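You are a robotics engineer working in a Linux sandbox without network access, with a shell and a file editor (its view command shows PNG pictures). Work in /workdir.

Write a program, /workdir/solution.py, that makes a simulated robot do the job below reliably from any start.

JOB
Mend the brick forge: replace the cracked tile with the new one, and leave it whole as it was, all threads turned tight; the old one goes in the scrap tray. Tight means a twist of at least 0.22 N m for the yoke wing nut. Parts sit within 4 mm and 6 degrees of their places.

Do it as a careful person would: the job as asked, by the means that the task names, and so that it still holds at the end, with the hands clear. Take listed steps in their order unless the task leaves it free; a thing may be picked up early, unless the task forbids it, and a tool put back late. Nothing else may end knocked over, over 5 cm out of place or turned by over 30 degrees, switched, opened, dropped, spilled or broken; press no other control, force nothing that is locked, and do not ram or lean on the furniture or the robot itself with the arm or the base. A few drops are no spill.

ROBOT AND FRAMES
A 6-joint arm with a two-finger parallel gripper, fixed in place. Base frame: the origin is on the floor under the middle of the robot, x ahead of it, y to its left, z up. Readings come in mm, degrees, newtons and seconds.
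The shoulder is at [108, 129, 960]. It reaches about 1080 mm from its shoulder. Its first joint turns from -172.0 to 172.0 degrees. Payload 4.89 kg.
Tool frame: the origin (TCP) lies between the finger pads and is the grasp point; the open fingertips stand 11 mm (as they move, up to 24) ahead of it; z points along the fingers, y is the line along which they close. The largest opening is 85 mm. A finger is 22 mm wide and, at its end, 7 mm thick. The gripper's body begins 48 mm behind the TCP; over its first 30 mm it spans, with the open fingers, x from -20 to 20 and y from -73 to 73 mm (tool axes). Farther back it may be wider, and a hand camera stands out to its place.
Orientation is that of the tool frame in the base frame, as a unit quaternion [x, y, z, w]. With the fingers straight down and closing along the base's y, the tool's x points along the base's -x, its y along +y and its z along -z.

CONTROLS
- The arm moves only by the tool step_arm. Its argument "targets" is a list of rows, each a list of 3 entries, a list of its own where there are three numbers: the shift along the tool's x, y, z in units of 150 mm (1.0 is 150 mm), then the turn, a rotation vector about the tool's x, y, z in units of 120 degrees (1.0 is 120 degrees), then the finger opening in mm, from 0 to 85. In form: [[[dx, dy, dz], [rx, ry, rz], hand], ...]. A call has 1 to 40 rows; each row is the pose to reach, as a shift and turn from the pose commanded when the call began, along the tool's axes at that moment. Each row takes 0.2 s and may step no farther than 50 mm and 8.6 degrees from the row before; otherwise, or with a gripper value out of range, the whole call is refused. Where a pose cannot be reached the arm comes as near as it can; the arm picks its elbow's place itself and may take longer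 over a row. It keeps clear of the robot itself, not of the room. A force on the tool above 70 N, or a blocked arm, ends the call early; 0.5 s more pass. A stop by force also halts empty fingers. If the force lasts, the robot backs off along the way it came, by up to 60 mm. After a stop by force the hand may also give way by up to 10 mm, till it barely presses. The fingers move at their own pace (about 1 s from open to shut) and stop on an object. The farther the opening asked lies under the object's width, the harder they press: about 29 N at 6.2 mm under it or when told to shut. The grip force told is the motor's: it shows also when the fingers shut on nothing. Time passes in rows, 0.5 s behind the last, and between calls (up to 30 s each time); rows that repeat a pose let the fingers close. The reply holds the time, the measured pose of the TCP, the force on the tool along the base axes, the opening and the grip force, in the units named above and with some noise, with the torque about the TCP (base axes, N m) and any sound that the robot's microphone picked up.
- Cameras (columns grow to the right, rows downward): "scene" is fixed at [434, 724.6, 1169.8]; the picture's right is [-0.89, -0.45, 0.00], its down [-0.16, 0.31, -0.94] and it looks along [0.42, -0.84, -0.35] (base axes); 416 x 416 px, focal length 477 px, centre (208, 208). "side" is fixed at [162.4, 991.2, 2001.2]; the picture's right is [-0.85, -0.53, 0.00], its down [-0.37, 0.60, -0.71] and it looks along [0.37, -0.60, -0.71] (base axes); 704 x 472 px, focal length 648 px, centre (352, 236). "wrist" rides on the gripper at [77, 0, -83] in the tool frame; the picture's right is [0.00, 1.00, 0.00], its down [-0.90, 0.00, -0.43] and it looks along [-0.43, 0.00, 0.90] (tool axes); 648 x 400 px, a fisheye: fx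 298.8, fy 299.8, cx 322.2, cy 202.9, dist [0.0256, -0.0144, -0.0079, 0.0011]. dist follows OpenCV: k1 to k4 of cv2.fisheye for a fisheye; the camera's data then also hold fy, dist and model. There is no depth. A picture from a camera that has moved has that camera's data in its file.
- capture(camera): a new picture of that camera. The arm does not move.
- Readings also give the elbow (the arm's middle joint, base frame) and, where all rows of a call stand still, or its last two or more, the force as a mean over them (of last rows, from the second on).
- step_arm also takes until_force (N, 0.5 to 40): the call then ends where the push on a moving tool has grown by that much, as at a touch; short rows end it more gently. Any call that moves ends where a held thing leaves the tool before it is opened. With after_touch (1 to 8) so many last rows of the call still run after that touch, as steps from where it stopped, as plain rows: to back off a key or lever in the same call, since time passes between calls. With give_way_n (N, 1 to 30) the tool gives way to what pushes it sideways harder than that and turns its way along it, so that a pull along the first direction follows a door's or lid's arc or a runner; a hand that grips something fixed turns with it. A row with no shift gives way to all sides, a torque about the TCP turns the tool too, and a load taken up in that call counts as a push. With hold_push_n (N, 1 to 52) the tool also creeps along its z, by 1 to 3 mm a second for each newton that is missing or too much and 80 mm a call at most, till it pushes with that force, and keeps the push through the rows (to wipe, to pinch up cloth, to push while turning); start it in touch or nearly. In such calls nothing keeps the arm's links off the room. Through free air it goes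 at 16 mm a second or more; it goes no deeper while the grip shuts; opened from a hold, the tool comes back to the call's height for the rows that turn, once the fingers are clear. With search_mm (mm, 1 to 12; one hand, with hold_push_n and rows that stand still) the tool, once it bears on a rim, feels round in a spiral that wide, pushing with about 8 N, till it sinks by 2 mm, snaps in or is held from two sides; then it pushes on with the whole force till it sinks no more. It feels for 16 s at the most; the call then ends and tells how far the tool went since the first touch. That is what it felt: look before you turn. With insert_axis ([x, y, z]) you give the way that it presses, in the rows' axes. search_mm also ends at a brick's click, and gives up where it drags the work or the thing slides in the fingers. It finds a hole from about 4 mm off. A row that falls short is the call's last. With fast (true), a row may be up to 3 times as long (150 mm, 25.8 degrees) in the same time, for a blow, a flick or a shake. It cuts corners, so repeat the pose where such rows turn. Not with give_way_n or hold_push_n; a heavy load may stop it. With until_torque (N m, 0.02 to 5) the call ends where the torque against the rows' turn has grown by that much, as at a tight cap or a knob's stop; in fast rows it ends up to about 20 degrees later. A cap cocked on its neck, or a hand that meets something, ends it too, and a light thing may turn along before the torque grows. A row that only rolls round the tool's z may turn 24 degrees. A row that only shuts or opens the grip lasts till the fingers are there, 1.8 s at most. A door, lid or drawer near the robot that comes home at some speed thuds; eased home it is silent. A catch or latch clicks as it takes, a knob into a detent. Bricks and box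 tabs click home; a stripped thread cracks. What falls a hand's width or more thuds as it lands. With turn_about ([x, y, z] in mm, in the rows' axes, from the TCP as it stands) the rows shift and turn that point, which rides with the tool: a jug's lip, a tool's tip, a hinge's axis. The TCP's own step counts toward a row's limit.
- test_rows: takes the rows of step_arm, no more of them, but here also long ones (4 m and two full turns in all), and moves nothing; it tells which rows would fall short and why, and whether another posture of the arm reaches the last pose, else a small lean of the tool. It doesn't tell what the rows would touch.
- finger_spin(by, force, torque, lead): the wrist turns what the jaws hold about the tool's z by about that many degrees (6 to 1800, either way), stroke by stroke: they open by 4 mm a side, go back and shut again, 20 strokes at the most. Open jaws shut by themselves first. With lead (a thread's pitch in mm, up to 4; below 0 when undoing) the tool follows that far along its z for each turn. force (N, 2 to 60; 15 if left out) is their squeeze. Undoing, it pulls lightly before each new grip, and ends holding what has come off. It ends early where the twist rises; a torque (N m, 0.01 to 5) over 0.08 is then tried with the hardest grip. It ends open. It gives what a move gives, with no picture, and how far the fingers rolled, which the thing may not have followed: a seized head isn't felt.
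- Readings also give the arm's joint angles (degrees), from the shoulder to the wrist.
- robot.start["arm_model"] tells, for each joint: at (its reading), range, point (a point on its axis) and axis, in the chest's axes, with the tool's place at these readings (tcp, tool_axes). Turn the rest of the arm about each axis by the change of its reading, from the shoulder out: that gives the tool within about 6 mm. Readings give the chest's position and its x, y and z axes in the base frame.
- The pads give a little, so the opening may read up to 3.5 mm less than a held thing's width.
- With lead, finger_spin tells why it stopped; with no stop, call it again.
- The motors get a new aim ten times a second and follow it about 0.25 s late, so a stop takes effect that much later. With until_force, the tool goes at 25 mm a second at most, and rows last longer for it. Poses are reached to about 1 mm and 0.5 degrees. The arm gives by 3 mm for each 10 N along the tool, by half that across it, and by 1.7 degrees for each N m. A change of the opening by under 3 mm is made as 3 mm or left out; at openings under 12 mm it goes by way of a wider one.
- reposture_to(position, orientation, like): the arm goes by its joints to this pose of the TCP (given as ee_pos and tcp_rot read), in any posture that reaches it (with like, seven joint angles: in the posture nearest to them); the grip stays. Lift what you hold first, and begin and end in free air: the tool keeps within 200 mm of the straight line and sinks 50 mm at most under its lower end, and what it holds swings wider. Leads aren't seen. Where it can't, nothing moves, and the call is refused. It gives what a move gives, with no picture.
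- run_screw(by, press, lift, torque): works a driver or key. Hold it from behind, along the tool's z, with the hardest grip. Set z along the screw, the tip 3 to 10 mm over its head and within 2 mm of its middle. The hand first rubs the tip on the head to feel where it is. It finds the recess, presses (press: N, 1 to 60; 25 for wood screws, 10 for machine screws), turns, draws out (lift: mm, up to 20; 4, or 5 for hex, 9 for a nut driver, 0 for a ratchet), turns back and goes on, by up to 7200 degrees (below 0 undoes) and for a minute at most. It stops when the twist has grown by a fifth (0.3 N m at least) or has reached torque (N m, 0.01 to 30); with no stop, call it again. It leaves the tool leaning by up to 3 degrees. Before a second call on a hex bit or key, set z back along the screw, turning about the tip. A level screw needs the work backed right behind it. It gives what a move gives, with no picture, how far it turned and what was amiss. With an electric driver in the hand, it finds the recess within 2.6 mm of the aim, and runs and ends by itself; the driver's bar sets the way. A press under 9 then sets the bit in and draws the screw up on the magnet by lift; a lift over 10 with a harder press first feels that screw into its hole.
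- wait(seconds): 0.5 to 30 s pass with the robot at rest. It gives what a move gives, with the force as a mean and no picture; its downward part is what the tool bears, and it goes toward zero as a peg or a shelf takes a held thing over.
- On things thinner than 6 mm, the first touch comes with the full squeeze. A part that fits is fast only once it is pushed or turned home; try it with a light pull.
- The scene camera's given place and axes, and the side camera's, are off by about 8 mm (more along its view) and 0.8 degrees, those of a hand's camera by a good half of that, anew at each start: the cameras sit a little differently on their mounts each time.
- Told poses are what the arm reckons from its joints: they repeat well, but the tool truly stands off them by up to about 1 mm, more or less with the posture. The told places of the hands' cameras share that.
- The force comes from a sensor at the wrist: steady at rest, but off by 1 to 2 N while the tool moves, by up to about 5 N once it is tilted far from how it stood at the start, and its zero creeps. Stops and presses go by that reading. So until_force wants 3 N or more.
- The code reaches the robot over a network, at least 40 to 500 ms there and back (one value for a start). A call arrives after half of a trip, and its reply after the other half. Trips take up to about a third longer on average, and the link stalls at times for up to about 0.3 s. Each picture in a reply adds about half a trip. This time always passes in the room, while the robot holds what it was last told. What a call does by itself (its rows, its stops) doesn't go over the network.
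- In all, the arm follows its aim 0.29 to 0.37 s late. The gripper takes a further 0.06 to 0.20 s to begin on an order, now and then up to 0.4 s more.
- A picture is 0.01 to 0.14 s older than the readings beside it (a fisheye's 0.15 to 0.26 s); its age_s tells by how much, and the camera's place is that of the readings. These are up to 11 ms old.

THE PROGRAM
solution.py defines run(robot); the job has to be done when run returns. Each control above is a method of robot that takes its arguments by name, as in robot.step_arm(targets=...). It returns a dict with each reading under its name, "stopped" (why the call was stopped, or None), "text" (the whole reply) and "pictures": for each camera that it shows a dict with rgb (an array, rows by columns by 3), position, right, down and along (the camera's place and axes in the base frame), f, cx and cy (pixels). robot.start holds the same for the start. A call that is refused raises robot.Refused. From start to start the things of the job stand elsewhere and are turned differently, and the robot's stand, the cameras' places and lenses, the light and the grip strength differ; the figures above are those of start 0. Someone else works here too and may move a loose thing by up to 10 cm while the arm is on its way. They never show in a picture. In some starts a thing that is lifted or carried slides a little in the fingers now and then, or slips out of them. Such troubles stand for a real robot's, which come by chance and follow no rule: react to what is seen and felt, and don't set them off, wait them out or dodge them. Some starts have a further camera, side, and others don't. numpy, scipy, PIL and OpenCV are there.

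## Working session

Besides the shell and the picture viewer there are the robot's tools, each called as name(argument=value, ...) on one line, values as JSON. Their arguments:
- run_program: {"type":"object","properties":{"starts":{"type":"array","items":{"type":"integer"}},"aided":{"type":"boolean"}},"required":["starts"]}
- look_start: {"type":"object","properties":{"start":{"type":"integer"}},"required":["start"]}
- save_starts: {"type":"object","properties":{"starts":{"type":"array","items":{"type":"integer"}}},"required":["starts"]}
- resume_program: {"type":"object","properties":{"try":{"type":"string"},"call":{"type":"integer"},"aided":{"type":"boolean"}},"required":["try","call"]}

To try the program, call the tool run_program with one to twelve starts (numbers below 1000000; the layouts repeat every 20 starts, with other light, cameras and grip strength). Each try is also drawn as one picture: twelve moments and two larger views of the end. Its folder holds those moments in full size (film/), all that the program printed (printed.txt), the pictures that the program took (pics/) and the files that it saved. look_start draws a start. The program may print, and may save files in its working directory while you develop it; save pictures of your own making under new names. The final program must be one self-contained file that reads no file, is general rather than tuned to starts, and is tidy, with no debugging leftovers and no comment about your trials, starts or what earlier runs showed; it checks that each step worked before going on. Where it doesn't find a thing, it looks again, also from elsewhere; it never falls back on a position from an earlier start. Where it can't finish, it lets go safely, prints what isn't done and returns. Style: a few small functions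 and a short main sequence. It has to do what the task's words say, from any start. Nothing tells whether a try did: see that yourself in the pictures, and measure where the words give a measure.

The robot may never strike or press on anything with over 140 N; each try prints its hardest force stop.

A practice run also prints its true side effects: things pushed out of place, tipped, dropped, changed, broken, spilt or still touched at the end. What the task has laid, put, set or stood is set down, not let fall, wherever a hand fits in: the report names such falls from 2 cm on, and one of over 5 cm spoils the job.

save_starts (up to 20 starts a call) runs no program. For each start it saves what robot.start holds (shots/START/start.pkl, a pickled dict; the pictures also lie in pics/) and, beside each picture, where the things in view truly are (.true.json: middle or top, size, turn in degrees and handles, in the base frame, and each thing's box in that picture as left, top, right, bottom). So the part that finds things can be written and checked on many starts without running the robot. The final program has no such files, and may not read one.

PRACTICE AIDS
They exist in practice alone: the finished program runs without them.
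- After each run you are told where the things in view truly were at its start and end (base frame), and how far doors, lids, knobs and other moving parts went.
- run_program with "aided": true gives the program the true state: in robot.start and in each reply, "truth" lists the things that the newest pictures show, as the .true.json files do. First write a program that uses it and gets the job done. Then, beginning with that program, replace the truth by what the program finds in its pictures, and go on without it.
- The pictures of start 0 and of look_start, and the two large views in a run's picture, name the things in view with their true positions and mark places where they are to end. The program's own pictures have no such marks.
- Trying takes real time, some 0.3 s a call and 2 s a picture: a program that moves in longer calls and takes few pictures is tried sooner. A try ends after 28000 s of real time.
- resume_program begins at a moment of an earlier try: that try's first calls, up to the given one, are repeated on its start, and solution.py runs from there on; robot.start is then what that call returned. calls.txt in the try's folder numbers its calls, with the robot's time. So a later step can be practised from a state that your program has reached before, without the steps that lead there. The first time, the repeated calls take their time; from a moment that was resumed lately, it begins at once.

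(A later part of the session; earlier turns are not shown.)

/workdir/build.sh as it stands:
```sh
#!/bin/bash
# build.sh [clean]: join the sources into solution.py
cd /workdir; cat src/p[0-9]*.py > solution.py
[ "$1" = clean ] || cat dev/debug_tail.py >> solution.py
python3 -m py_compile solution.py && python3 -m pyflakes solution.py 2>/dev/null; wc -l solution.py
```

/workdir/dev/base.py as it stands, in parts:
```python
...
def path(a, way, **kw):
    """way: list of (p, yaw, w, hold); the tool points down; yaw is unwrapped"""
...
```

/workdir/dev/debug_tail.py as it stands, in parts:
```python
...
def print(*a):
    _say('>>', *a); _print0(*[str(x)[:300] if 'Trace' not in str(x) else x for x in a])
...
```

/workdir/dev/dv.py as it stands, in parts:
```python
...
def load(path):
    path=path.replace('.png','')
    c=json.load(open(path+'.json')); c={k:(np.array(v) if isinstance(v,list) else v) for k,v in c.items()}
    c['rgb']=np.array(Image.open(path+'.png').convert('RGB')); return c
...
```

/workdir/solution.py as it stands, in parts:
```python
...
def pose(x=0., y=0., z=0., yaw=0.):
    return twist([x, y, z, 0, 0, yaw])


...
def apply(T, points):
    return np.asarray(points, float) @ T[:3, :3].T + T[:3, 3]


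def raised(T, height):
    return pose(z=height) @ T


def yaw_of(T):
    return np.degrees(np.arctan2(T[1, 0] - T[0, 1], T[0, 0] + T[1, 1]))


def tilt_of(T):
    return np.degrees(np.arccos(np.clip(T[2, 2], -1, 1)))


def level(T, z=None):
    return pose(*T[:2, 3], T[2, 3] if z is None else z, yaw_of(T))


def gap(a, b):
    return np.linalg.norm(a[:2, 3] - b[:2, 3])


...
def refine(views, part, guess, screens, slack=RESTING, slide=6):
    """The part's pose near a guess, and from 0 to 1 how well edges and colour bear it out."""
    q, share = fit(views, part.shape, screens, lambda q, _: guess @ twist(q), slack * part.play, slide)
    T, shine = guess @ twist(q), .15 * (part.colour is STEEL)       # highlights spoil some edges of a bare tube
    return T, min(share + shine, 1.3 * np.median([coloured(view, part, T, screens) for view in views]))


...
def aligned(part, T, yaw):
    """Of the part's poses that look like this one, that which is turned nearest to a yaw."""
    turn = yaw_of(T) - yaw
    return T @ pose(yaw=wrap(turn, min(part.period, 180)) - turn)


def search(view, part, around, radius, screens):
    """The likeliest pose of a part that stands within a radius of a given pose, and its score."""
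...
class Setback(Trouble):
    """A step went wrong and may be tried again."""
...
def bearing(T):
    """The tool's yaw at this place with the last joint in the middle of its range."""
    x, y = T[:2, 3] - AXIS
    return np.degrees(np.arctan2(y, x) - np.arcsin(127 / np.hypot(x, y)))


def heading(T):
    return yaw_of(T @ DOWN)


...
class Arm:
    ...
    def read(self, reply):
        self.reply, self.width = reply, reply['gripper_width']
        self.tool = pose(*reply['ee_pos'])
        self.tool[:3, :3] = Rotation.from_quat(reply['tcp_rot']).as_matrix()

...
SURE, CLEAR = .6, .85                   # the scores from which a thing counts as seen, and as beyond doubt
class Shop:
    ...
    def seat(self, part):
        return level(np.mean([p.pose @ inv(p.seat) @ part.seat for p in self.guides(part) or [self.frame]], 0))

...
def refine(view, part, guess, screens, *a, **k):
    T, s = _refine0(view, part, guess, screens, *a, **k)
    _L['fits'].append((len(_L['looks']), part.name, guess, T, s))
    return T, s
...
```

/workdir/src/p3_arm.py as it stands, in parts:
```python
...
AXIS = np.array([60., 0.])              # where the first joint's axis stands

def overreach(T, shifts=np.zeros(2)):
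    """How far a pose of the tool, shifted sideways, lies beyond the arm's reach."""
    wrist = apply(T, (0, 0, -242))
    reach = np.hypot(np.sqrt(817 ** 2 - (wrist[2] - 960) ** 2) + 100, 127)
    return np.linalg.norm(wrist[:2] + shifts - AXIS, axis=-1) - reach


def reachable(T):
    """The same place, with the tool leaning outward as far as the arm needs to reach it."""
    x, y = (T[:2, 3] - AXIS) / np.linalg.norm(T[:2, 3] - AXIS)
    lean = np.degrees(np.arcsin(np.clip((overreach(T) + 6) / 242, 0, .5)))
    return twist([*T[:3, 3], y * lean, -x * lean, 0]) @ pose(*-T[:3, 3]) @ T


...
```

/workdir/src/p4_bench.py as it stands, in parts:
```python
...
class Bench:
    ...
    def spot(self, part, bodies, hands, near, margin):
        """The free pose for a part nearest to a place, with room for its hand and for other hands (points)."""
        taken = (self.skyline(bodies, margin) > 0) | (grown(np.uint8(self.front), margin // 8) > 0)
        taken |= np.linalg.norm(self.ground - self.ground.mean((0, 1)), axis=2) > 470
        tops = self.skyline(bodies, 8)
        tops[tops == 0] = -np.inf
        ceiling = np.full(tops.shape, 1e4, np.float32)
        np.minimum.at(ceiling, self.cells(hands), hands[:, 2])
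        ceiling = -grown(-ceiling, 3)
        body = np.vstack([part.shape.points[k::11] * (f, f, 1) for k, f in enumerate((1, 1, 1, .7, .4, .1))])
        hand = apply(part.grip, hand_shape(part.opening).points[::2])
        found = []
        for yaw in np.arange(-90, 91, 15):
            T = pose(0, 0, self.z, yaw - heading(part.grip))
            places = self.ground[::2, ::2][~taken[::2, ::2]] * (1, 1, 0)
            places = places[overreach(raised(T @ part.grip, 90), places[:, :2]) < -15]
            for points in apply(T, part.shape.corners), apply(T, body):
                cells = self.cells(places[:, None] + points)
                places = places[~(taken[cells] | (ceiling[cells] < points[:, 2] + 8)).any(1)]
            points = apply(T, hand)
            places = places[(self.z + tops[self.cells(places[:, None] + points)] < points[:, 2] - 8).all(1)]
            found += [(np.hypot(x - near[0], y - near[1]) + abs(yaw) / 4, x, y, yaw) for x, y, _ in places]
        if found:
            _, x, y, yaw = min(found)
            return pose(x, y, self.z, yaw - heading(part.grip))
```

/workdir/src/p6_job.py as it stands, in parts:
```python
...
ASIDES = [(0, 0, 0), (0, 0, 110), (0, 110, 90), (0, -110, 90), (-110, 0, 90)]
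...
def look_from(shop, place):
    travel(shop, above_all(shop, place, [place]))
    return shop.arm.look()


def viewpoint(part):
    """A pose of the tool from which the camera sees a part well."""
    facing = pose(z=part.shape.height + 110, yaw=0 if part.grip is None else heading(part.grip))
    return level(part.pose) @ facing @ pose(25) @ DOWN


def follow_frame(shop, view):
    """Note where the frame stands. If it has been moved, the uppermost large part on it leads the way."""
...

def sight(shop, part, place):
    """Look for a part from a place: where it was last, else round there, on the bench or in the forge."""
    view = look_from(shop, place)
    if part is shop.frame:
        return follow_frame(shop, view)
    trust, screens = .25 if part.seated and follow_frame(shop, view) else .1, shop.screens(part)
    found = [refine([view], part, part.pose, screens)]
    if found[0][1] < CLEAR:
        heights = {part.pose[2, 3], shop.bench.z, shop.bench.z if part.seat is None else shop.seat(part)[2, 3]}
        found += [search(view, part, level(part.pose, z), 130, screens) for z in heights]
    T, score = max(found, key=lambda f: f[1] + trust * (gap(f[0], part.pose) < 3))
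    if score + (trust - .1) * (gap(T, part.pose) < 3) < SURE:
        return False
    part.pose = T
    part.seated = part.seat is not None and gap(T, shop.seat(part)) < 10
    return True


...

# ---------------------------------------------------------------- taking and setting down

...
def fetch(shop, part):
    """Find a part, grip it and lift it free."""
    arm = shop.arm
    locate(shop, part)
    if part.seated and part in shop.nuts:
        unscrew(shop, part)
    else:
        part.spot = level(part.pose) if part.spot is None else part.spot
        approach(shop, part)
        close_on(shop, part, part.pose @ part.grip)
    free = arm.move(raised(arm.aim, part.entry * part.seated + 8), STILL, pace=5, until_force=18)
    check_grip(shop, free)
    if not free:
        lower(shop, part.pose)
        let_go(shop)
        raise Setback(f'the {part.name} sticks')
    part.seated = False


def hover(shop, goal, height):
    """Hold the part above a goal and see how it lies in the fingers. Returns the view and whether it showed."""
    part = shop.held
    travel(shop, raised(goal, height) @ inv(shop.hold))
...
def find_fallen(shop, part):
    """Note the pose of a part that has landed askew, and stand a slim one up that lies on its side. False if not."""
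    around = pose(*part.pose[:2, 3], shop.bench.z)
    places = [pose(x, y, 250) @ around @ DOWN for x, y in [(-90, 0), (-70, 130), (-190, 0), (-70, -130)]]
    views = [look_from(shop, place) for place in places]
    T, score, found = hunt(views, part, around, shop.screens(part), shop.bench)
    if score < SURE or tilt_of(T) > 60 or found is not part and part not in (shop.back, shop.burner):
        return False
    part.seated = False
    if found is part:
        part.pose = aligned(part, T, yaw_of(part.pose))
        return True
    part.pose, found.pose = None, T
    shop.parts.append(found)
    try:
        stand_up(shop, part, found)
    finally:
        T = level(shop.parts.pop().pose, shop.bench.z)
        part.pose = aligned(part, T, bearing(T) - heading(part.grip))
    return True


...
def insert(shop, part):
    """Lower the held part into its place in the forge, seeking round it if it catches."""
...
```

```bash
cd /workdir; python3 - <<'E'
import glob,re,collections,numpy as np
S=collections.defaultdict(list)
for f in sorted(glob.glob('runs/01[5-9]_*/trace.txt')+glob.glob('runs/02*/trace.txt')):
    prev=None
    for l in open(f):
        if 'INJECT' in l or 'not in the fingers' in l: break
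        m=re.match(r'\[.*?\] see ([a-z ]+?) (NO )?((?:\w+:[\d.]+ ?)+) moved\[(.*?)\]( seat)?',l)
        if not m: continue
        name=m.group(1); sc=[float(x.split(':')[1]) for x in m.group(3).split() if x.split(':')[0]==name.split()[-1]]
        kind='seated' if m.group(5) else 'loose'
        if sc: S[name,kind].append((max(sc),f.split('/')[1],l[:22]))
for k,v in sorted(S.items()):
    a=np.array([x[0] for x in v]); print(k,len(a),np.percentile(a,[0,2,5,10,25,50]).round(2))
print(sorted(S['back brick','loose'])[:25])
E
```

```text
('back brick', 'loose') 105 [0.8  0.87 0.9  0.9  0.92 0.98]
('back brick', 'seated') 101 [0.62 0.68 0.71 0.78 0.94 0.97]
('burner', 'loose') 191 [0.   0.   0.   0.   0.   0.77]
('burner', 'seated') 111 [0.69 0.7  0.71 0.74 0.78 0.82]
('cracked tile', 'loose') 43 [1. 1. 1. 1. 1. 1.]
('cracked tile', 'seated') 44 [0.87 0.87 0.87 0.92 0.99 1.  ]
('left wall', 'loose') 103 [0.91 0.92 0.94 0.96 0.99 1.  ]
('left wall', 'seated') 81 [0.74 0.91 0.95 0.97 0.98 1.  ]
('left wing nut', 'loose') 156 [0.   0.   0.   0.   0.81 0.88]
('left wing nut', 'seated') 164 [0.53 0.65 0.78 0.84 0.89 0.94]
('new tile', 'loose') 122 [0.  0.  0.  0.  0.9 1. ]
('new tile', 'seated') 38 [0.91 0.94 0.98 0.99 1.   1.  ]
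('right wall', 'loose') 101 [0.86 0.86 0.93 0.97 0.99 1.  ]
('right wall', 'seated') 81 [0.8  0.9  0.91 0.96 0.99 1.  ]
('right wing nut', 'loose') 180 [0.   0.   0.   0.45 0.82 0.89]
('right wing nut', 'seated') 196 [0.65 0.78 0.81 0.84 0.9  0.95]
('roof', 'loose') 115 [0.79 0.82 0.85 0.86 0.89 0.93]
('roof', 'seated') 94 [0.69 0.79 0.84 0.86 0.9  0.92]
('scrap tray', 'loose') 54 [0.   0.   0.   0.   0.46 0.62]
('yoke', 'loose') 147 [0.   0.   0.01 0.09 0.86 0.92]
('yoke', 'seated') 130 [0.81 0.81 0.83 0.84 0.87 0.9 ]
[(0.8, '018_start30', '[786s c309 p46] see ba'), (0.85, '018_start48', '[494s c208 p24] see ba'), (0.87, '018_start30', '[565s c208 p24] see ba'), (0.88, '018_start49', '[739s c322 p48] see ba'), (0.88, '020_start109', '[843s c367 p48] see ba'), (0.9, '017_start21', '[572s c208 p24] see ba'), (0.9, '017_start23', '[738s c306 p43] see ba'), (0.9, '017_start40', '[542s c208 p24] see ba'), (0.9, '017_start40', '[759s c308 p43] see ba'), (0.9, '018_start46', '[752s c309 p46] see ba'), (0.9, '018_start46', '[757s c312 p47] see ba'), (0.9, '019_start64', '[533s c208 p24] see ba'), (0.9, '020_start101', '[500s c232 p24] see ba'), (0.9, '020_start101', '[712s c361 p47] see ba'), (0.9, '020_start105', '[521s c232 p24] see ba'), (0.9, '020_start105', '[745s c361 p47] see ba'), (0.9, '020_start106', '[521s c232 p24] see ba'), (0.9, '020_start106', '[740s c361 p47] see ba'), (0.9, '026_start3', '[506s c235 p25] see ba'), (0.91, '020_start101', '[716s c365 p48] see ba'), (0.91, '020_start102', '[803s c365 p48] see ba'), (0.92, '017_start23', '[533s c208 p24] see ba'), (0.92, '017_start25', '[545s c208 p24] see ba'), (0.92, '017_start25', '[765s c312 p46] see ba'), (0.92, '017_start30', '[572s c210 p24] see ba')]
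```

```bash
cd /workdir; python3 - <<'E'
p='src/p6_job.py'; s=open(p).read()
old=s[s.index("def sight(shop, part, place):"):s.index("# ---------------------------------------------------------------- taking and setting down")]
new='''def handy(part, T):
    """A part's pose, turned half round if both its ends are alike and the wrist could not follow otherwise."""
    beyond = part.period <= 180 and part.grip is not None and abs(heading(T @ part.grip) - bearing(T)) > 135
    return T @ pose(yaw=180 * beyond)


def sight(shop, part, place):
    """Look for a part from a place: where it was, else round there, on the bench or in the forge. Its score or 0."""
    view = look_from(shop, place)
    if part is shop.frame:
        return follow_frame(shop, view)
    trust, screens = .25 if part.seated and follow_frame(shop, view) else .1, shop.screens(part)
    found = [refine([view], part, part.pose, screens)]
    if found[0][1] < CLEAR:
        heights = {part.pose[2, 3], shop.bench.z, shop.bench.z if part.seat is None else shop.seat(part)[2, 3]}
        found += [search(view, part, level(part.pose, z), 130, screens) for z in heights]
    T, score = max(found, key=lambda f: f[1] + trust * (gap(f[0], part.pose) < 3))
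    if score + (trust - .1) * (gap(T, part.pose) < 3) < SURE:
        return 0
    part.pose = handy(part, T)
    part.seated = part.seat is not None and gap(T, shop.seat(part)) < 10
    return score


def locate(shop, part):
    """Note where a part is, looking from higher up and from the sides if it is not where it was."""
    for aside in ASIDES:
        before = part.pose
        score = sight(shop, part, pose(*aside) @ viewpoint(part))
        if score and (any(aside) or gap(before, part.pose) > 20):
            score = sight(shop, part, viewpoint(part))
        if score:
            break
    if score > CLEAR or score and (part.seated or part is not shop.back):   # that brick looks much alike on its side
        return
    before = part.pose
    fallen = part in (shop.new_tile, *shop.stack) and find_fallen(shop, part)
    if not score or gap(before, part.pose) > 4:
        raise Setback(f'the {part.name} ' + ('had fallen' if fallen else 'was not found'))


'''
s=s.replace(old,new)
s=s.replace("part.pose = aligned(part, T, yaw_of(part.pose))\n        return True","part.pose = handy(part, aligned(part, T, yaw_of(part.pose)))\n        return True")
open(p,'w').write(s)
E
./build.sh; awk 'length>120' src/*; cat dev/inject2.py >> solution.py; echo "TOPPLE, LAST = ('back brick',), 'right wall'" >> solution.py; python3 -m py_compile solution.py
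```

```text
1315 solution.py
```

run_program(starts=[3,2,5,16], aided=true)

```text
start 3: the program ran to its end; ended at 715 s after 339 calls; force stops 0; side effects: kiln back is still touched; picture: runs/027_start3/film.png
truly, at the start (base frame, mm): brick forge frame middle [793.0, -20.0, 818.0], turned -76.0 degrees; new tile middle [761.0, 174.0, 750.0], turned -98.0 degrees; stepped wall brick middle [819.0, -53.0, 806.0], turned -76.0 degrees; stepped wall brick middle [801.0, 22.0, 806.0], turned 104.0 degrees; roof brick middle [810.0, -15.0, 876.0], turned -76.0 degrees; clamp yoke middle [810.0, -15.0, 879.0], turned -76.0 degrees; gas burner tube middle [810.0, -15.0, 935.0], turned -76.0 degrees; yoke wing nut middle [791.0, 62.0, 886.0], turned -76.0 degrees; yoke wing nut middle [829.0, -93.0, 886.0], turned -76.0 degrees; cracked tile middle [810.0, -15.0, 776.0], turned -76.0 degrees; scrap tray top [810.0, -285.0, 744.0], turned -90.0 degrees
truly, at the end (base frame, mm): brick forge frame middle [793.0, -19.0, 818.0], turned -76.0 degrees; new tile middle [761.0, 174.0, 750.0], turned -98.0 degrees; stepped wall brick middle [819.0, -53.0, 806.0], turned -76.0 degrees; stepped wall brick middle [801.0, 22.0, 806.0], turned 104.0 degrees; back brick middle [832.0, -159.0, 931.0], turned 14.0 degrees; roof brick middle [930.0, 185.0, 770.0], turned -15.0 degrees; clamp yoke middle [658.0, -199.0, 749.0], turned -90.0 degrees; gas burner tube middle [824.0, 249.0, 821.0], turned -91.0 degrees; yoke wing nut middle [723.0, 105.0, 751.0], turned -21.0 degrees; yoke wing nut middle [644.0, 16.0, 751.0], turned -66.0 degrees; cracked tile middle [810.0, -15.0, 776.0], turned -76.0 degrees; scrap tray top [810.0, -285.0, 744.0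], turned -90.0 degrees; scrap tray middle [810.0, -285.0, 755.0], turned -90.0 degrees; brick forge leaflet middle [1078.0, -83.0, 873.0], turned -99.0 degrees; fire extinguisher middle [899.0, -575.0, 859.0], turned 180.0 degrees
Trying again: injected.
Trying again: the arm was stopped on its way.
Trying again: the arm was stopped on its way.
Trying again: the arm was stopped on its way.
Trying again: the arm was stopped on its way.
Trying again: the arm was stopped on its way.
Stopped: could not remove the back brick. Not done: remove the back brick, remove the right wall, remove the left wall, remove the cracked tile, install the new tile, install the left wall, install the right wall, install the back brick, install the roof, install the yoke, install the left wing nut, install the right wing nut, clamp the yoke, install

start 2: the program ran to its end; ended at 883 s after 357 calls; force stops 0; side effects: none; picture: runs/027_start2/film.png
truly, at the start (base frame, mm): brick forge frame middle [729.0, -10.0, 818.0], turned -122.0 degrees; new tile middle [779.0, 224.0, 750.0], turned -6.0 degrees; stepped wall brick middle [724.0, -52.0, 806.0], turned -122.0 degrees; stepped wall brick middle [765.0, 14.0, 806.0], turned 58.0 degrees; back brick middle [795.0, -50.0, 815.0], turned -122.0 degrees; roof brick middle [744.0, -19.0, 876.0], turned -122.0 degrees; clamp yoke middle [744.0, -19.0, 879.0], turned -122.0 degrees; gas burner tube middle [744.0, -19.0, 935.0], turned -122.0 degrees; yoke wing nut middle [786.0, 49.0, 886.0], turned -122.0 degrees; yoke wing nut middle [702.0, -87.0, 886.0], turned -122.0 degrees; cracked tile middle [744.0, -19.0, 776.0], turned -122.0 degrees; scrap tray top [810.0, -235.0, 744.0], turned -90.0 degrees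; door middle [49.0, -596.0, 999.0], turned to 0.0 degrees (shut 0.0, open 100.0)
truly, at the end (base frame, mm): brick forge frame middle [729.0, -10.0, 818.0], turned -122.0 degrees; new tile middle [779.0, 224.0, 750.0], turned -6.0 degrees; stepped wall brick middle [673.0, 190.0, 780.0], turned -150.0 degrees; stepped wall brick middle [765.0, 14.0, 806.0], turned 58.0 degrees; back brick middle [864.0, 117.0, 769.0], turned 150.0 degrees; roof brick middle [920.0, 229.0, 770.0], turned -75.0 degrees; clamp yoke middle [658.0, -219.0, 749.0], turned 90.0 degrees; gas burner tube middle [896.0, 45.0, 821.0], turned -90.0 degrees; yoke wing nut middle [712.0, 245.0, 751.0], turned 30.0 degrees; yoke wing nut middle [704.0, 300.0, 751.0], turned 61.0 degrees; cracked tile middle [744.0, -19.0, 776.0], turned -122.0 degrees; scrap tray top [810.0, -235.0, 744.0], turned -90.0 degrees
truly, parts that move: door turns from 0 (shut) to 100 (open) degrees: 0 at the start, 0 to 0 on the way, 0 at the end
Trying again: injected.
Trying again: the back brick had fallen.
Stopped: test stop. Not done: remove the right wall, remove the left wall, remove the cracked tile, install the new tile, install the left wall, install the right wall, install the back brick, install the roof, install the yoke, install the left wing nut, install the right wing nut, clamp the yoke, install the burner

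start 5: the program ran to its end; ended at 781 s after 349 calls; force stops 0; side effects: kiln back is still touched; picture: runs/027_start5/film.png
truly, at the start (base frame, mm): brick forge frame middle [770.0, 145.0, 818.0], turned -69.0 degrees; new tile middle [767.0, 402.0, 750.0], turned 135.0 degrees; stepped wall brick middle [800.0, 115.0, 806.0], turned -69.0 degrees; stepped wall brick middle [772.0, 188.0, 806.0], turned 111.0 degrees; roof brick middle [786.0, 151.0, 876.0], turned -69.0 degrees; clamp yoke middle [786.0, 151.0, 879.0], turned -69.0 degrees; gas burner tube middle [786.0, 151.0, 935.0], turned -69.0 degrees; yoke wing nut middle [758.0, 226.0, 886.0], turned -69.0 degrees; yoke wing nut middle [815.0, 77.0, 886.0], turned -69.0 degrees; cracked tile middle [786.0, 151.0, 776.0], turned -69.0 degrees; scrap tray top [710.0, -85.0, 744.0], turned -90.0 degrees; fire extinguisher middle [799.0, -375.0, 859.0], turned 180.0 degrees
truly, at the end (base frame, mm): brick forge frame middle [770.0, 145.0, 818.0], turned -69.0 degrees; new tile middle [767.0, 402.0, 750.0], turned 135.0 degrees; stepped wall brick middle [800.0, 115.0, 806.0], turned -69.0 degrees; stepped wall brick middle [772.0, 188.0, 806.0], turned 111.0 degrees; back brick middle [644.0, 428.0, 894.0], turned 90.0 degrees; roof brick middle [634.0, 279.0, 770.0], turned -60.0 degrees; clamp yoke middle [594.0, 96.0, 749.0], turned -60.0 degrees; gas burner tube middle [561.0, 7.0, 821.0], turned -90.0 degrees; yoke wing nut middle [698.0, 23.0, 751.0], turned 77.0 degrees; yoke wing nut middle [594.0, 368.0, 751.0], turned 0.0 degrees; cracked tile middle [786.0, 151.0, 776.0], turned -69.0 degrees; scrap tray top [710.0, -85.0, 744.0], turned -90.0 degrees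; brass wire brush middle [624.0, 515.0, 746.0], turned -180.0 degrees; polishing paste pot middle [755.0, 515.0, 764.0], turned -90.0 degrees; fine bench stone middle [610.0, 605.0, 761.0], turned -90.0 degrees; honing oil bottle middle [840.0, 515.0, 790.0], turned -90.0 degrees
Trying again: injected.
Trying again: the back brick has moved.
Trying again: the arm was stopped on its way.
Trying again: the arm was stopped on its way.
Trying again: the arm was stopped on its way.
Trying again: the arm was stopped on its way.
Stopped: could not remove the back brick. Not done: remove the back brick, remove the right wall, remove the left wall, remove the cracked tile, install the new tile, install the left wall, install the right wall, install the back brick, install the roof, install the yoke, install the left wing nut, install the right wing nut, clamp the yoke, install

start 16: the program ran to its end; ended at 949 s after 396 calls; force stops 0; side effects: none; picture: runs/027_start16/film.png
truly, at the start (base frame, mm): brick forge frame middle [795.0, 12.0, 818.0], turned -97.0 degrees; new tile middle [758.0, 279.0, 750.0], turned -33.0 degrees; stepped wall brick middle [808.0, -29.0, 806.0], turned -97.0 degrees; stepped wall brick middle [817.0, 48.0, 806.0], turned 83.0 degrees; roof brick middle [813.0, 10.0, 876.0], turned -97.0 degrees; clamp yoke middle [813.0, 10.0, 879.0], turned -97.0 degrees; gas burner tube middle [812.0, 10.0, 935.0], turned -97.0 degrees; yoke wing nut middle [822.0, 89.0, 886.0], turned -97.0 degrees; yoke wing nut middle [803.0, -70.0, 886.0], turned -97.0 degrees; cracked tile middle [813.0, 10.0, 776.0], turned -97.0 degrees; scrap tray top [810.0, -185.0, 744.0], turned -90.0 degrees
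truly, at the end (base frame, mm): 
Trying again: injected.
Trying again: the back brick had fallen.
Stopped: test stop. Not done: remove the right wall, remove the left wall, remove the cracked tile, install the new tile, install the left wall, install the right wall, install the back brick, install the roof, install the yoke, install the left wing nut, install the right wing nut, clamp the yoke, install the burner
```

```bash
cd /workdir; for r in 027_start3 027_start5; do echo == $r; awk '/INJECT/{f=1} f' runs/$r/trace.txt | cut -c1-420 | head -24; done
```

```text
== 027_start3
[515s c240 p25] INJECT push -1
[515s c240 p25] >> Trying again: injected.
[519s c244 p26] see back brick NO brick:0.13 brick:0.54 brick:0.28 brick:0.30 brick:0.38 brick:0.41 brick:0.30 brick:0.36 brick:0.40 moved[ 0.  0.  0. -0.]
[525s c247 p27] see back brick brick:0.33 brick:0.65 brick:0.54 brick:0.65 brick:0.57 brick:0.36 brick:0.45 brick:0.56 brick:0.37 brick:0.47 moved[-22.3  -9.1  46.  -89.2]
[533s c250 p28] see back brick NO brick:0.43 brick:0.58 brick:0.44 brick:0.14 brick:0.58 brick:0.44 brick:0.15 brick:0.45 brick:0.49 brick:0.46 moved[-0.  0.  0.  0.]
[540s c253 p29] see back brick brick:0.37 brick:0.39 brick:0.67 brick:0.37 brick:0.38 brick:0.67 brick:0.42 brick:0.66 brick:0.66 brick:0.44 moved[-135.5  -99.3   -0.    69.4]
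[548s c256 p30] see back brick NO brick:0.36 brick:0.41 brick:0.32 brick:0.29 brick:0.42 brick:0.34 brick:0.29 brick:0.40 brick:0.36 brick:0.40 moved[-0.  0.  0.  0.]
[554s c259 p31] see back brick brick:0.07 brick:0.77 moved[ 61.2  43.4 -46.  -89.1]
[558s c261 p31] !! None | time: 558.4 ee_pos: [1010.7, -157.2, 1034.7] tcp_rot: [0.402, 0.897, 0.016, 0.185] contact_force: [-0.6, -1.0, -0.8] ft_torque: [0.12, -0.11, 0.05] gripper_width: 60.2 grip_force: 0.1 joint angles: [-17.2, 70.5, 0.0, 1.5, 93.4, 90.7, 31.0] elbow: [445.0, -112.
[558s c261 p31] >> Trying again: the arm was stopped on its way.
[565s c265 p32] see back brick NO brick:0.44 brick:0.57 brick:0.43 brick:0.35 brick:0.50 brick:0.45 brick:0.55 brick:0.49 brick:0.45 brick:0.57 moved[ 0.  0.  0. -0.]
[571s c268 p33] see back brick NO brick:0.43 brick:0.49 brick:0.50 brick:0.36 brick:0.49 brick:0.45 brick:0.57 brick:0.49 brick:0.34 brick:0.52 moved[ 0.  0.  0. -0.]
[578s c271 p34] see back brick NO brick:0.42 brick:0.58 brick:0.54 brick:0.46 brick:0.54 brick:0.53 brick:0.58 brick:0.55 brick:0.54 brick:0.57 moved[ 0.  0.  0. -0.]
[584s c274 p35] see back brick brick:0.42 brick:0.56 brick:0.67 brick:0.66 brick:0.44 brick:0.43 brick:0.40 brick:0.45 brick:0.43 brick:0.40 moved[108.4  63.6  46.   32.5]
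[590s c277 p36] see back brick brick:0.08 brick:0.59 brick:0.20 brick:0.38 brick:0.60 brick:0.17 brick:0.36 brick:0.43 brick:0.49 brick:0.51 moved[ 13.  -22.7  -0.  -14. ]
[608s c289 p40] HUNT [ 866.1 -127.3  754.5] 91 27 1.0 False 28.0
[644s c292 p41] see back brick brick:0.95 moved[-0.1  1.  -0.1 -1. ]
[648s c296 p42] see back brick brick:0.99 moved[ 0.2 -0.4 -0.  -0. ]
[661s c302 p43] hover back brick [91. 91. 91. 91. 91. 36. 30. 27. 95. 91. 91. 87. 91. 91. 83. 91. 77.] hold[-1.2 -0.9  1.   0.1  1.  -0.6]
[670s c305 p43]   lower -0.1 off[ 0.3  0.3 -0.1 -0.1] F[-0.8 -1.5  0.6]
[676s c310 p44] see back brick brick:1.00 moved[ 1.2 -0.3 -0.2 -0.3]
[678s c313 p45] see back brick brick:0.99 moved[-0.2  0.1 -0.1 -0.1]
[683s c317 p46] see back brick brick:1.00 moved[-1.7  0.5 -0.4 -0. ]
[696s c322 p46] !! None | time: 696.4 ee_pos: [834.7, -165.6, 968.6] tcp_rot: [0.565, 0.734, 0.243, -0.287] contact_force: [-1.0, -0.6, -1.2] ft_torque: [0.24, -0.14, 0.04] gripper_width: 44.5 grip_force: 34.2 joint angles: [-31.0, 71.9, 0.0, 2.4, 40.8, 59.4, 34.8] elbow: [410.0, -202.
== 027_start5
[543s c242 p25] INJECT push -1
[543s c242 p25] >> Trying again: injected.
[547s c246 p26] see back brick NO brick:0.15 brick:0.32 brick:0.36 brick:0.35 brick:0.56 brick:0.35 brick:0.34 brick:0.57 moved[ 0. -0.  0.  0.]
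[553s c249 p27] see back brick brick:0.25 brick:0.67 brick:0.67 brick:0.40 brick:0.25 brick:0.42 brick:0.39 brick:0.26 brick:0.39 moved[-21.8  -2.5  46.1 -75.9]
[561s c252 p28] see back brick brick:0.31 brick:0.53 brick:0.33 brick:0.27 brick:0.64 brick:0.65 brick:0.65 brick:0.54 brick:0.31 brick:0.27 moved[-11.7 -19.6 -46.   87.3]
[581s c264 p32] HUNT [833.1 364.6 739.1] 118 1 0.98 False 28.0
[615s c267 p33] see back brick brick:1.00 moved[-1.   0.2  0.  -0. ]
[620s c271 p34] see back brick brick:0.09 brick:0.96 brick:0.51 brick:0.23 brick:0.96 brick:0.96 brick:0.96 moved[-36.1  91.6   1.4  -0.4]
[620s c271 p34] >> Trying again: the back brick has moved.
[629s c275 p35] see back brick brick:0.25 brick:0.47 brick:0.46 brick:0.72 brick:0.48 brick:0.48 moved[-22.9 -62.5  46.  -89. ]
[636s c278 p36] see back brick NO brick:0.25 brick:0.52 brick:0.31 brick:0.37 brick:0.37 brick:0.52 brick:0.32 moved[0. 0. 0. 0.]
[642s c281 p37] see back brick NO brick:0.42 brick:0.49 brick:0.58 brick:0.48 brick:0.41 brick:0.40 brick:0.47 brick:0.57 brick:0.48 moved[0. 0. 0. 0.]
[648s c284 p38] see back brick brick:0.05 brick:0.63 brick:0.38 brick:0.82 brick:0.82 brick:0.82 brick:0.63 brick:0.38 moved[-63.   21.3 -46.   89.9]
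[657s c287 p39] see back brick brick:0.32 brick:0.43 brick:0.44 brick:0.78 brick:0.42 brick:0.42 brick:0.43 brick:0.43 moved[-22.2 -62.3  46.  -89. ]
[674s c299 p43] HUNT [769.9 290.5 739.7] 118 2 0.89 False 28.0
[709s c302 p44] see back brick brick:1.00 moved[-1.   0.1  0.  -0.3]
[713s c306 p45] see back brick brick:0.97 moved[-0.2 -0.  -0.3  0.2]
[725s c312 p46] hover back brick [91. 76. 91. 91. 97. 97. 33. 30. 81. 86. 86. 87. 86. 85. 73. 95. 78.] hold[-1.7  0.   1.   0.4  1.5  0.3]
[734s c315 p46]   lower -0.1 off[-0.4 -0.3 -0.1 -0.1] F[ 0.6 -0.4  0.4]
[740s c320 p47] see back brick brick:1.00 moved[ 1.5  0.1 -0.1  0.4]
[743s c323 p48] see back brick brick:1.00 moved[-0.2 -0.1 -0.   0.1]
[748s c327 p49] see back brick brick:0.99 moved[-1.8 -0.1  0.1  0.1]
[760s c332 p49] !! None | time: 760.0 ee_pos: [664.0, 430.8, 864.0] tcp_rot: [-0.006, 0.925, -0.001, -0.381] contact_force: [0.2, 0.1, -0.2] ft_torque: [0.03, 0.0, 0.04] gripper_width: 44.9 grip_force: 43.0 joint angles: [20.5, 78.1, 0.0, 3.6, 38.6, 76.1, 14.2] elbow: [447.1, 151.8, 10
[761s c333 p49] >> Trying again: the arm was stopped on its way.
```

```bash
cd /workdir; python3 - <<'E'
p='src/p3_arm.py'; s=open(p).read()
old=s[s.index("def overreach("):s.index("def reachable(")]
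new='''def overreach(T, shifts=np.zeros(3)):
    """How far a pose of the tool, shifted, lies beyond the arm's reach."""
    x, y, z = (apply(T, (0, 0, -242)) + shifts - (*AXIS, 960)).T
    out = np.sqrt(x ** 2 + y ** 2 - 127 ** 2)
    swing = np.arctan2(y, x) - np.arctan2(127, out)
    lean = np.arctan2(T[0, 2] * np.cos(swing) + T[1, 2] * np.sin(swing), -T[2, 2])
    return np.hypot(out - 100 * np.cos(lean), z - 100 * np.sin(lean)) - 817


'''
s=s.replace(old,new); open(p,'w').write(s)
p='src/p4_bench.py'; s=open(p).read()
s=s.replace("overreach(raised(T @ part.grip, 90), places[:, :2])","overreach(raised(T @ part.grip, 90), places)"); open(p,'w').write(s)
p='src/p6_job.py'; s=open(p).read()
old=s[s.index("def handy(part, T):"):s.index("# ---------------------------------------------------------------- taking and setting down")]
new='''def note(shop, part, T):
    """Note a part's pose, turned half round if both its ends are alike and the wrist could not follow otherwise."""
    beyond = part.period <= 180 and part.grip is not None and abs(heading(T @ part.grip) - bearing(T)) > 135
    part.pose = T @ pose(yaw=180 * beyond)
    part.seated = part.seat is not None and gap(T, shop.seat(part)) < 10


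def sight(shop, part, place):
    """Look for a part from a place: where it was last, else round there, on the bench or in the forge."""
    view = look_from(shop, place)
    if part is shop.frame:
        return follow_frame(shop, view)
    trust, screens = .25 if part.seated and follow_frame(shop, view) else .1, shop.screens(part)
    found = [refine([view], part, part.pose, screens)]
    if found[0][1] < CLEAR:
        heights = {part.pose[2, 3], shop.bench.z, shop.bench.z if part.seat is None else shop.seat(part)[2, 3]}
        found += [search(view, part, level(part.pose, z), 130, screens) for z in heights]
    T, score = max(found, key=lambda f: f[1] + trust * (gap(f[0], part.pose) < 3))
    needed = CLEAR if part is shop.back and not part.seated else SURE       # that brick looks much alike on its side
    if score + (trust - .1) * (gap(T, part.pose) < 3) < needed:
        return False
    note(shop, part, T)
    return True


def locate(shop, part):
    """Note where a part is, looking from higher up and from the sides if it is not where it was."""
    for aside in ASIDES:
        before = part.pose
        if sight(shop, part, pose(*aside) @ viewpoint(part)):
            if not any(aside) and gap(before, part.pose) < 20 or sight(shop, part, viewpoint(part)):
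                return
    before = part.pose
    if part not in (shop.new_tile, *shop.stack) or not find_fallen(shop, part):
        raise Setback(f'the {part.name} was not found')
    if gap(before, part.pose) > 4:
        raise Setback(f'the {part.name} had fallen or was moved')


'''
s=s.replace(old,new)
s=s.replace('''    part.seated = False
    if found is part:
        part.pose = handy(part, aligned(part, T, yaw_of(part.pose)))
        return True
    part.pose, found.pose = None, T
''','''    if found is part:
        note(shop, part, aligned(part, T, yaw_of(part.pose)))
        return True
    part.pose, part.seated, found.pose = None, False, T
''')
open(p,'w').write(s)
E
./build.sh; awk 'length>120' src/*; python3 - <<'E'
import sys; sys.path.insert(0,'/workdir')
import solution as S, numpy as np, re, glob, pickle
from scipy.spatial.transform import Rotation as R
def old(T):
    w=S.apply(T,(0,0,-242)); return np.linalg.norm(w[:2]-S.AXIS)-np.hypot(np.sqrt(817**2-(w[2]-960)**2)+100,127)
rows=[]
for r in ['027_start3','027_start5','027_start2']:
    L=pickle.load(open(f'/workdir/runs/{r}/log.pkl','rb'))
    for c in L['calls']:
        if c[0]=='move':
            j=[float(x) for x in re.search(r'joint angles: \[(.*?)\]',c[9]).group(1).split(',')]
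            T=c[4]; true=np.sqrt(425**2+392**2+2*425*392*np.cos(np.radians(j[3])))-817
            rows.append((true,S.overreach(T),old(T),S.tilt_of(T@S.DOWN)))
a=np.array(rows); print('new err',np.percentile(a[:,1]-a[:,0],[0,5,50,95,100])); print(a[a[:,3]>10][::4].round(0).T); m=(a[:,3]<2)&(a[:,0]>-40); print('plumb new-old',np.percentile((a[:,1]-a[:,2])[m],[0,50,100]))
E
```

```text
1314 solution.py
new err [0.4 0.7 1.2 1.8 2.4]
[[ -15.   -0.  -18.  -12.  -72. -270. -242.   -0.   -0.   -0.   -0. -320.   -0.   -0.   -1.   -0.   -0. -246.  -77.  -85.]
 [ -14.    1.  -17.  -10.  -70. -268. -240.    1.    1.    0.    1. -318.    0.    1.    0.    1.    1. -244.  -75.  -84.]
 [ -11.    8.  -12.   -5.  -74. -269. -255.  -30.  -30.  -30.  -30. -339.  -35.  -35.  -36.  -36.  -37. -244. -121. -123.]
 [  19.   21.   22.   18.   27.   40.   40.   46.   47.   47.   48.   40.   45.   45.   45.   46.   46.   40.   50.   50.]]
plumb new-old [-0.3  0.2  5.7]
```

```bash
cd /workdir; ./build.sh; cat dev/inject2.py >> solution.py; echo "TOPPLE, LAST = ('burner', 'back brick',), 'right wall'" >> solution.py; python3 -m py_compile solution.py
```

```text
1314 solution.py
```

run_program(starts=[3,5,9,11,14,7], aided=true)

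```text
start 3: the program ran to its end; ended at 920 s after 438 calls; force stops 0; side effects: none; picture: runs/028_start3/film.png
truly, at the start (base frame, mm): brick forge frame middle [793.0, -20.0, 818.0], turned -76.0 degrees; new tile middle [761.0, 174.0, 750.0], turned -98.0 degrees; stepped wall brick middle [819.0, -53.0, 806.0], turned -76.0 degrees; stepped wall brick middle [801.0, 22.0, 806.0], turned 104.0 degrees; roof brick middle [810.0, -15.0, 876.0], turned -76.0 degrees; clamp yoke middle [810.0, -15.0, 879.0], turned -76.0 degrees; gas burner tube middle [810.0, -15.0, 935.0], turned -76.0 degrees; yoke wing nut middle [791.0, 62.0, 886.0], turned -76.0 degrees; yoke wing nut middle [829.0, -93.0, 886.0], turned -76.0 degrees; cracked tile middle [810.0, -15.0, 776.0], turned -76.0 degrees; scrap tray top [810.0, -285.0, 744.0], turned -90.0 degrees
truly, at the end (base frame, mm): brick forge frame middle [793.0, -19.0, 818.0], turned -76.0 degrees; new tile middle [761.0, 174.0, 750.0], turned -98.0 degrees; stepped wall brick middle [642.0, 145.0, 780.0], turned 0.0 degrees; stepped wall brick middle [800.0, 23.0, 806.0], turned 104.0 degrees; back brick middle [649.0, 272.0, 769.0], turned 45.0 degrees; roof brick middle [929.0, 184.0, 770.0], turned -15.0 degrees; clamp yoke middle [650.0, -192.0, 749.0], turned -90.0 degrees; gas burner tube middle [826.0, 249.0, 821.0], turned -128.0 degrees; yoke wing nut middle [722.0, 105.0, 751.0], turned -14.0 degrees; yoke wing nut middle [642.0, -47.0, 751.0], turned 30.0 degrees; cracked tile middle [810.0, -15.0, 776.0], turned -76.0 degrees; scrap tray top [810.0, -285.0, 744.0], turned -90.0 degrees
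Trying again: injected.
Trying again: the burner had fallen or was moved.
Trying again: injected.
Stopped: test stop. Not done: remove the right wall, remove the left wall, remove the cracked tile, install the new tile, install the left wall, install the right wall, install the back brick, install the roof, install the yoke, install the left wing nut, install the right wing nut, clamp the yoke, install the burner

start 5: the program ran to its end; ended at 396 s after 168 calls; force stops 0; side effects: kiln burner on the floor; picture: runs/028_start5/film.png
truly, at the start (base frame, mm): brick forge frame middle [770.0, 145.0, 818.0], turned -69.0 degrees; new tile middle [767.0, 402.0, 750.0], turned 135.0 degrees; stepped wall brick middle [800.0, 115.0, 806.0], turned -69.0 degrees; stepped wall brick middle [772.0, 188.0, 806.0], turned 111.0 degrees; roof brick middle [786.0, 151.0, 876.0], turned -69.0 degrees; clamp yoke middle [786.0, 151.0, 879.0], turned -69.0 degrees; gas burner tube middle [786.0, 151.0, 935.0], turned -69.0 degrees; yoke wing nut middle [758.0, 226.0, 886.0], turned -69.0 degrees; yoke wing nut middle [815.0, 77.0, 886.0], turned -69.0 degrees; cracked tile middle [786.0, 151.0, 776.0], turned -69.0 degrees; scrap tray top [710.0, -85.0, 744.0], turned -90.0 degrees; fire extinguisher middle [799.0, -375.0, 859.0], turned 180.0 degrees
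truly, at the end (base frame, mm): brick forge frame middle [770.0, 145.0, 818.0], turned -69.0 degrees; new tile middle [767.0, 402.0, 750.0], turned 135.0 degrees; stepped wall brick middle [800.0, 115.0, 806.0], turned -69.0 degrees; stepped wall brick middle [772.0, 188.0, 806.0], turned 111.0 degrees; roof brick middle [786.0, 151.0, 876.0], turned -69.0 degrees; clamp yoke middle [786.0, 151.0, 879.0], turned -69.0 degrees; gas burner tube middle [502.0, 79.0, 18.0], turned -25.0 degrees; yoke wing nut middle [758.0, 226.0, 886.0], turned -69.0 degrees; yoke wing nut middle [815.0, 77.0, 886.0], turned -69.0 degrees; cracked tile middle [786.0, 151.0, 776.0], turned -69.0 degrees; scrap tray top [710.0, -85.0, 744.0], turned -90.0 degrees; scrap tray middle [710.0, -85.0, 755.0], turned -90.0 degrees
Trying again: injected.
Trying again: the burner had fallen or was moved.
Trying again: the burner was not found.
Trying again: the burner was not found.
Trying again: the burner was not found.
Trying again: the burner was not found.
Stopped: could not remove the burner. Not done: remove the burner, remove the right wing nut, remove the left wing nut, remove the yoke, remove the roof, remove the back brick, remove the right wall, remove the left wall, remove the cracked tile, install the new tile, install the left wall, install the right wall, install the back brick, install

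start 9: the program ran to its end; ended at 1091 s after 483 calls; force stops 0; side effects: none; picture: runs/028_start9/film.png
truly, at the start (base frame, mm): brick forge frame middle [799.0, 133.0, 818.0], turned -90.0 degrees; new tile middle [820.0, 392.0, 750.0], turned -173.0 degrees; stepped wall brick middle [817.0, 94.0, 806.0], turned -90.0 degrees; stepped wall brick middle [817.0, 172.0, 806.0], turned 90.0 degrees; roof brick middle [817.0, 133.0, 876.0], turned -90.0 degrees; clamp yoke middle [817.0, 133.0, 879.0], turned -90.0 degrees; gas burner tube middle [817.0, 133.0, 935.0], turned -90.0 degrees; yoke wing nut middle [817.0, 213.0, 886.0], turned -90.0 degrees; yoke wing nut middle [817.0, 53.0, 886.0], turned -90.0 degrees; cracked tile middle [817.0, 133.0, 776.0], turned -90.0 degrees; scrap tray top [760.0, -85.0, 744.0], turned -90.0 degrees; scrap tray middle [760.0, -85.0, 755.0], turned -90.0 degrees
truly, at the end (base frame, mm): brick forge frame middle [799.0, 133.0, 818.0], turned -90.0 degrees; new tile middle [820.0, 392.0, 750.0], turned -173.0 degrees; stepped wall brick middle [817.0, 94.0, 806.0], turned -90.0 degrees; stepped wall brick middle [817.0, 172.0, 806.0], turned 90.0 degrees; back brick middle [1013.0, 410.0, 754.0], turned -92.0 degrees; roof brick middle [713.0, 332.0, 770.0], turned -165.0 degrees; clamp yoke middle [609.0, 228.0, 749.0], turned 90.0 degrees; gas burner tube middle [890.0, 277.0, 821.0], turned -180.0 degrees; yoke wing nut middle [913.0, -91.0, 751.0], turned 0.0 degrees; yoke wing nut middle [689.0, 20.0, 751.0], turned -15.0 degrees; cracked tile middle [817.0, 133.0, 776.0], turned -90.0 degrees; scrap tray top [760.0, -85.0, 744.0], turned -90.0 degrees; scrap tray middle [760.0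, -85.0, 755.0], turned -90.0 degrees
Trying again: injected.
Trying again: the burner had fallen or was moved.
Trying again: injected.
Stopped: the back brick could not be set down. Not done: remove the back brick, remove the right wall, remove the left wall, remove the cracked tile, install the new tile, install the left wall, install the right wall, install the back brick, install the roof, install the yoke, install the left wing nut, install the right wing nut, clamp the yoke, install

start 11: the program ran to its end; ended at 397 s after 168 calls; force stops 0; side effects: kiln burner on the floor; picture: runs/028_start11/film.png
truly, at the start (base frame, mm): brick forge frame middle [837.0, -17.0, 818.0], turned -106.0 degrees; new tile middle [823.0, 228.0, 750.0], turned 90.0 degrees; stepped wall brick middle [843.0, -60.0, 806.0], turned -106.0 degrees; stepped wall brick middle [865.0, 15.0, 806.0], turned 74.0 degrees; roof brick middle [854.0, -22.0, 876.0], turned -106.0 degrees; clamp yoke middle [854.0, -22.0, 879.0], turned -106.0 degrees; gas burner tube middle [854.0, -22.0, 935.0], turned -106.0 degrees; yoke wing nut middle [876.0, 55.0, 886.0], turned -106.0 degrees; yoke wing nut middle [832.0, -99.0, 886.0], turned -106.0 degrees; cracked tile middle [854.0, -22.0, 776.0], turned -106.0 degrees; scrap tray top [810.0, -235.0, 744.0], turned -90.0 degrees
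truly, at the end (base frame, mm): brick forge frame middle [837.0, -17.0, 818.0], turned -106.0 degrees; new tile middle [823.0, 228.0, 750.0], turned 90.0 degrees; stepped wall brick middle [843.0, -60.0, 806.0], turned -106.0 degrees; stepped wall brick middle [865.0, 15.0, 806.0], turned 74.0 degrees; roof brick middle [854.0, -22.0, 876.0], turned -106.0 degrees; clamp yoke middle [854.0, -22.0, 879.0], turned -106.0 degrees; gas burner tube middle [298.0, -74.0, 18.0], turned 36.0 degrees; yoke wing nut middle [876.0, 55.0, 886.0], turned -106.0 degrees; yoke wing nut middle [832.0, -99.0, 886.0], turned -106.0 degrees; cracked tile middle [854.0, -22.0, 776.0], turned -106.0 degrees; scrap tray top [810.0, -235.0, 744.0], turned -90.0 degrees
Trying again: injected.
Trying again: the burner was not found.
Trying again: the burner was not found.
Trying again: the burner was not found.
Trying again: the burner was not found.
Trying again: the burner was not found.
Stopped: could not remove the burner. Not done: remove the burner, remove the right wing nut, remove the left wing nut, remove the yoke, remove the roof, remove the back brick, remove the right wall, remove the left wall, remove the cracked tile, install the new tile, install the left wall, install the right wall, install the back brick, install

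start 14: the program ran to its end; ended at 978 s after 440 calls; force stops 0; side effects: none; picture: runs/028_start14/film.png
truly, at the start (base frame, mm): brick forge frame middle [743.0, 75.0, 818.0], turned -77.0 degrees; new tile middle [654.0, 354.0, 750.0], turned 73.0 degrees; stepped wall brick middle [768.0, 41.0, 806.0], turned -77.0 degrees; stepped wall brick middle [751.0, 117.0, 806.0], turned 103.0 degrees; roof brick middle [759.0, 79.0, 876.0], turned -77.0 degrees; clamp yoke middle [759.0, 79.0, 879.0], turned -77.0 degrees; gas burner tube middle [759.0, 79.0, 935.0], turned -77.0 degrees; yoke wing nut middle [741.0, 157.0, 886.0], turned -77.0 degrees; yoke wing nut middle [778.0, 1.0, 886.0], turned -77.0 degrees; cracked tile middle [760.0, 79.0, 776.0], turned -77.0 degrees; scrap tray top [710.0, -135.0, 744.0], turned -90.0 degrees; scrap tray middle [710.0, -135.0, 755.0], turned -90.0 degrees
truly, at the end (base frame, mm): brick forge frame middle [742.0, 75.0, 818.0], turned -77.0 degrees; new tile middle [654.0, 354.0, 750.0], turned 73.0 degrees; stepped wall brick middle [544.0, -65.0, 780.0], turned -180.0 degrees; stepped wall brick middle [750.0, 117.0, 806.0], turned 103.0 degrees; back brick middle [784.0, 391.0, 769.0], turned 15.0 degrees; roof brick middle [840.0, 303.0, 770.0], turned -60.0 degrees; clamp yoke middle [664.0, 215.0, 749.0], turned 15.0 degrees; gas burner tube middle [583.0, 271.0, 821.0], turned 156.0 degrees; yoke wing nut middle [552.0, 142.0, 751.0], turned -30.0 degrees; yoke wing nut middle [536.0, 335.0, 751.0], turned -75.0 degrees; cracked tile middle [759.0, 79.0, 776.0], turned -77.0 degrees; scrap tray top [710.0, -135.0, 744.0], turned -90.0 degrees; scrap tray middle [710.0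, -135.0, 755.0], turned -90.0 degrees
Trying again: injected.
Trying again: the burner had fallen or was moved.
Trying again: injected.
Trying again: the back brick had fallen or was moved.
Stopped: test stop. Not done: remove the right wall, remove the left wall, remove the cracked tile, install the new tile, install the left wall, install the right wall, install the back brick, install the roof, install the yoke, install the left wing nut, install the right wing nut, clamp the yoke, install the burner

start 7: the program ran to its end; ended at 366 s after 168 calls; force stops 0; side effects: kiln burner on the floor; picture: runs/028_start7/film.png
truly, at the start (base frame, mm): brick forge frame middle [720.0, 1.0, 818.0], turned -101.0 degrees; new tile middle [697.0, 280.0, 750.0], turned -56.0 degrees; stepped wall brick middle [730.0, -41.0, 806.0], turned -101.0 degrees; stepped wall brick middle [745.0, 36.0, 806.0], turned 79.0 degrees; roof brick middle [738.0, -2.0, 876.0], turned -101.0 degrees; clamp yoke middle [738.0, -2.0, 879.0], turned -101.0 degrees; gas burner tube middle [737.0, -2.0, 935.0], turned -101.0 degrees; yoke wing nut middle [753.0, 76.0, 886.0], turned -101.0 degrees; yoke wing nut middle [723.0, -81.0, 886.0], turned -101.0 degrees; cracked tile middle [738.0, -2.0, 776.0], turned -101.0 degrees; scrap tray top [660.0, -185.0, 744.0], turned -90.0 degrees; brass wire brush middle [574.0, 415.0, 746.0], turned -180.0 degrees; fine bench stone middle [560.0, 505.0, 761.0], turned -90.0 degrees; coarse slip stone middle [515.0, 505.0, 746.0], turned 0.0 degrees; polishing paste pot middle [705.0, 415.0, 764.0], turned -90.0 degrees; honing oil bottle middle [790.0, 415.0, 790.0], turned -90.0 degrees
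truly, at the end (base frame, mm): brick forge frame middle [720.0, 1.0, 818.0], turned -101.0 degrees; new tile middle [697.0, 280.0, 750.0], turned -56.0 degrees; stepped wall brick middle [730.0, -41.0, 806.0], turned -101.0 degrees; stepped wall brick middle [745.0, 36.0, 806.0], turned 79.0 degrees; roof brick middle [738.0, -2.0, 876.0], turned -101.0 degrees; clamp yoke middle [738.0, -2.0, 879.0], turned -101.0 degrees; gas burner tube middle [485.0, -526.0, 18.0], turned -119.0 degrees; yoke wing nut middle [753.0, 76.0, 886.0], turned -101.0 degrees; yoke wing nut middle [723.0, -81.0, 886.0], turned -101.0 degrees; cracked tile middle [738.0, -2.0, 776.0], turned -101.0 degrees; scrap tray top [660.0, -185.0, 744.0], turned -90.0 degrees; scrap tray middle [660.0, -185.0, 755.0], turned -90.0 degrees
Trying again: injected.
Trying again: the burner was not found.
Trying again: the burner was not found.
Trying again: the burner was not found.
Trying again: the burner was not found.
Trying again: the burner was not found.
Stopped: could not remove the burner. Not done: remove the burner, remove the right wing nut, remove the left wing nut, remove the yoke, remove the roof, remove the back brick, remove the right wall, remove the left wall, remove the cracked tile, install the new tile, install the left wall, install the right wall, install the back brick, install
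```

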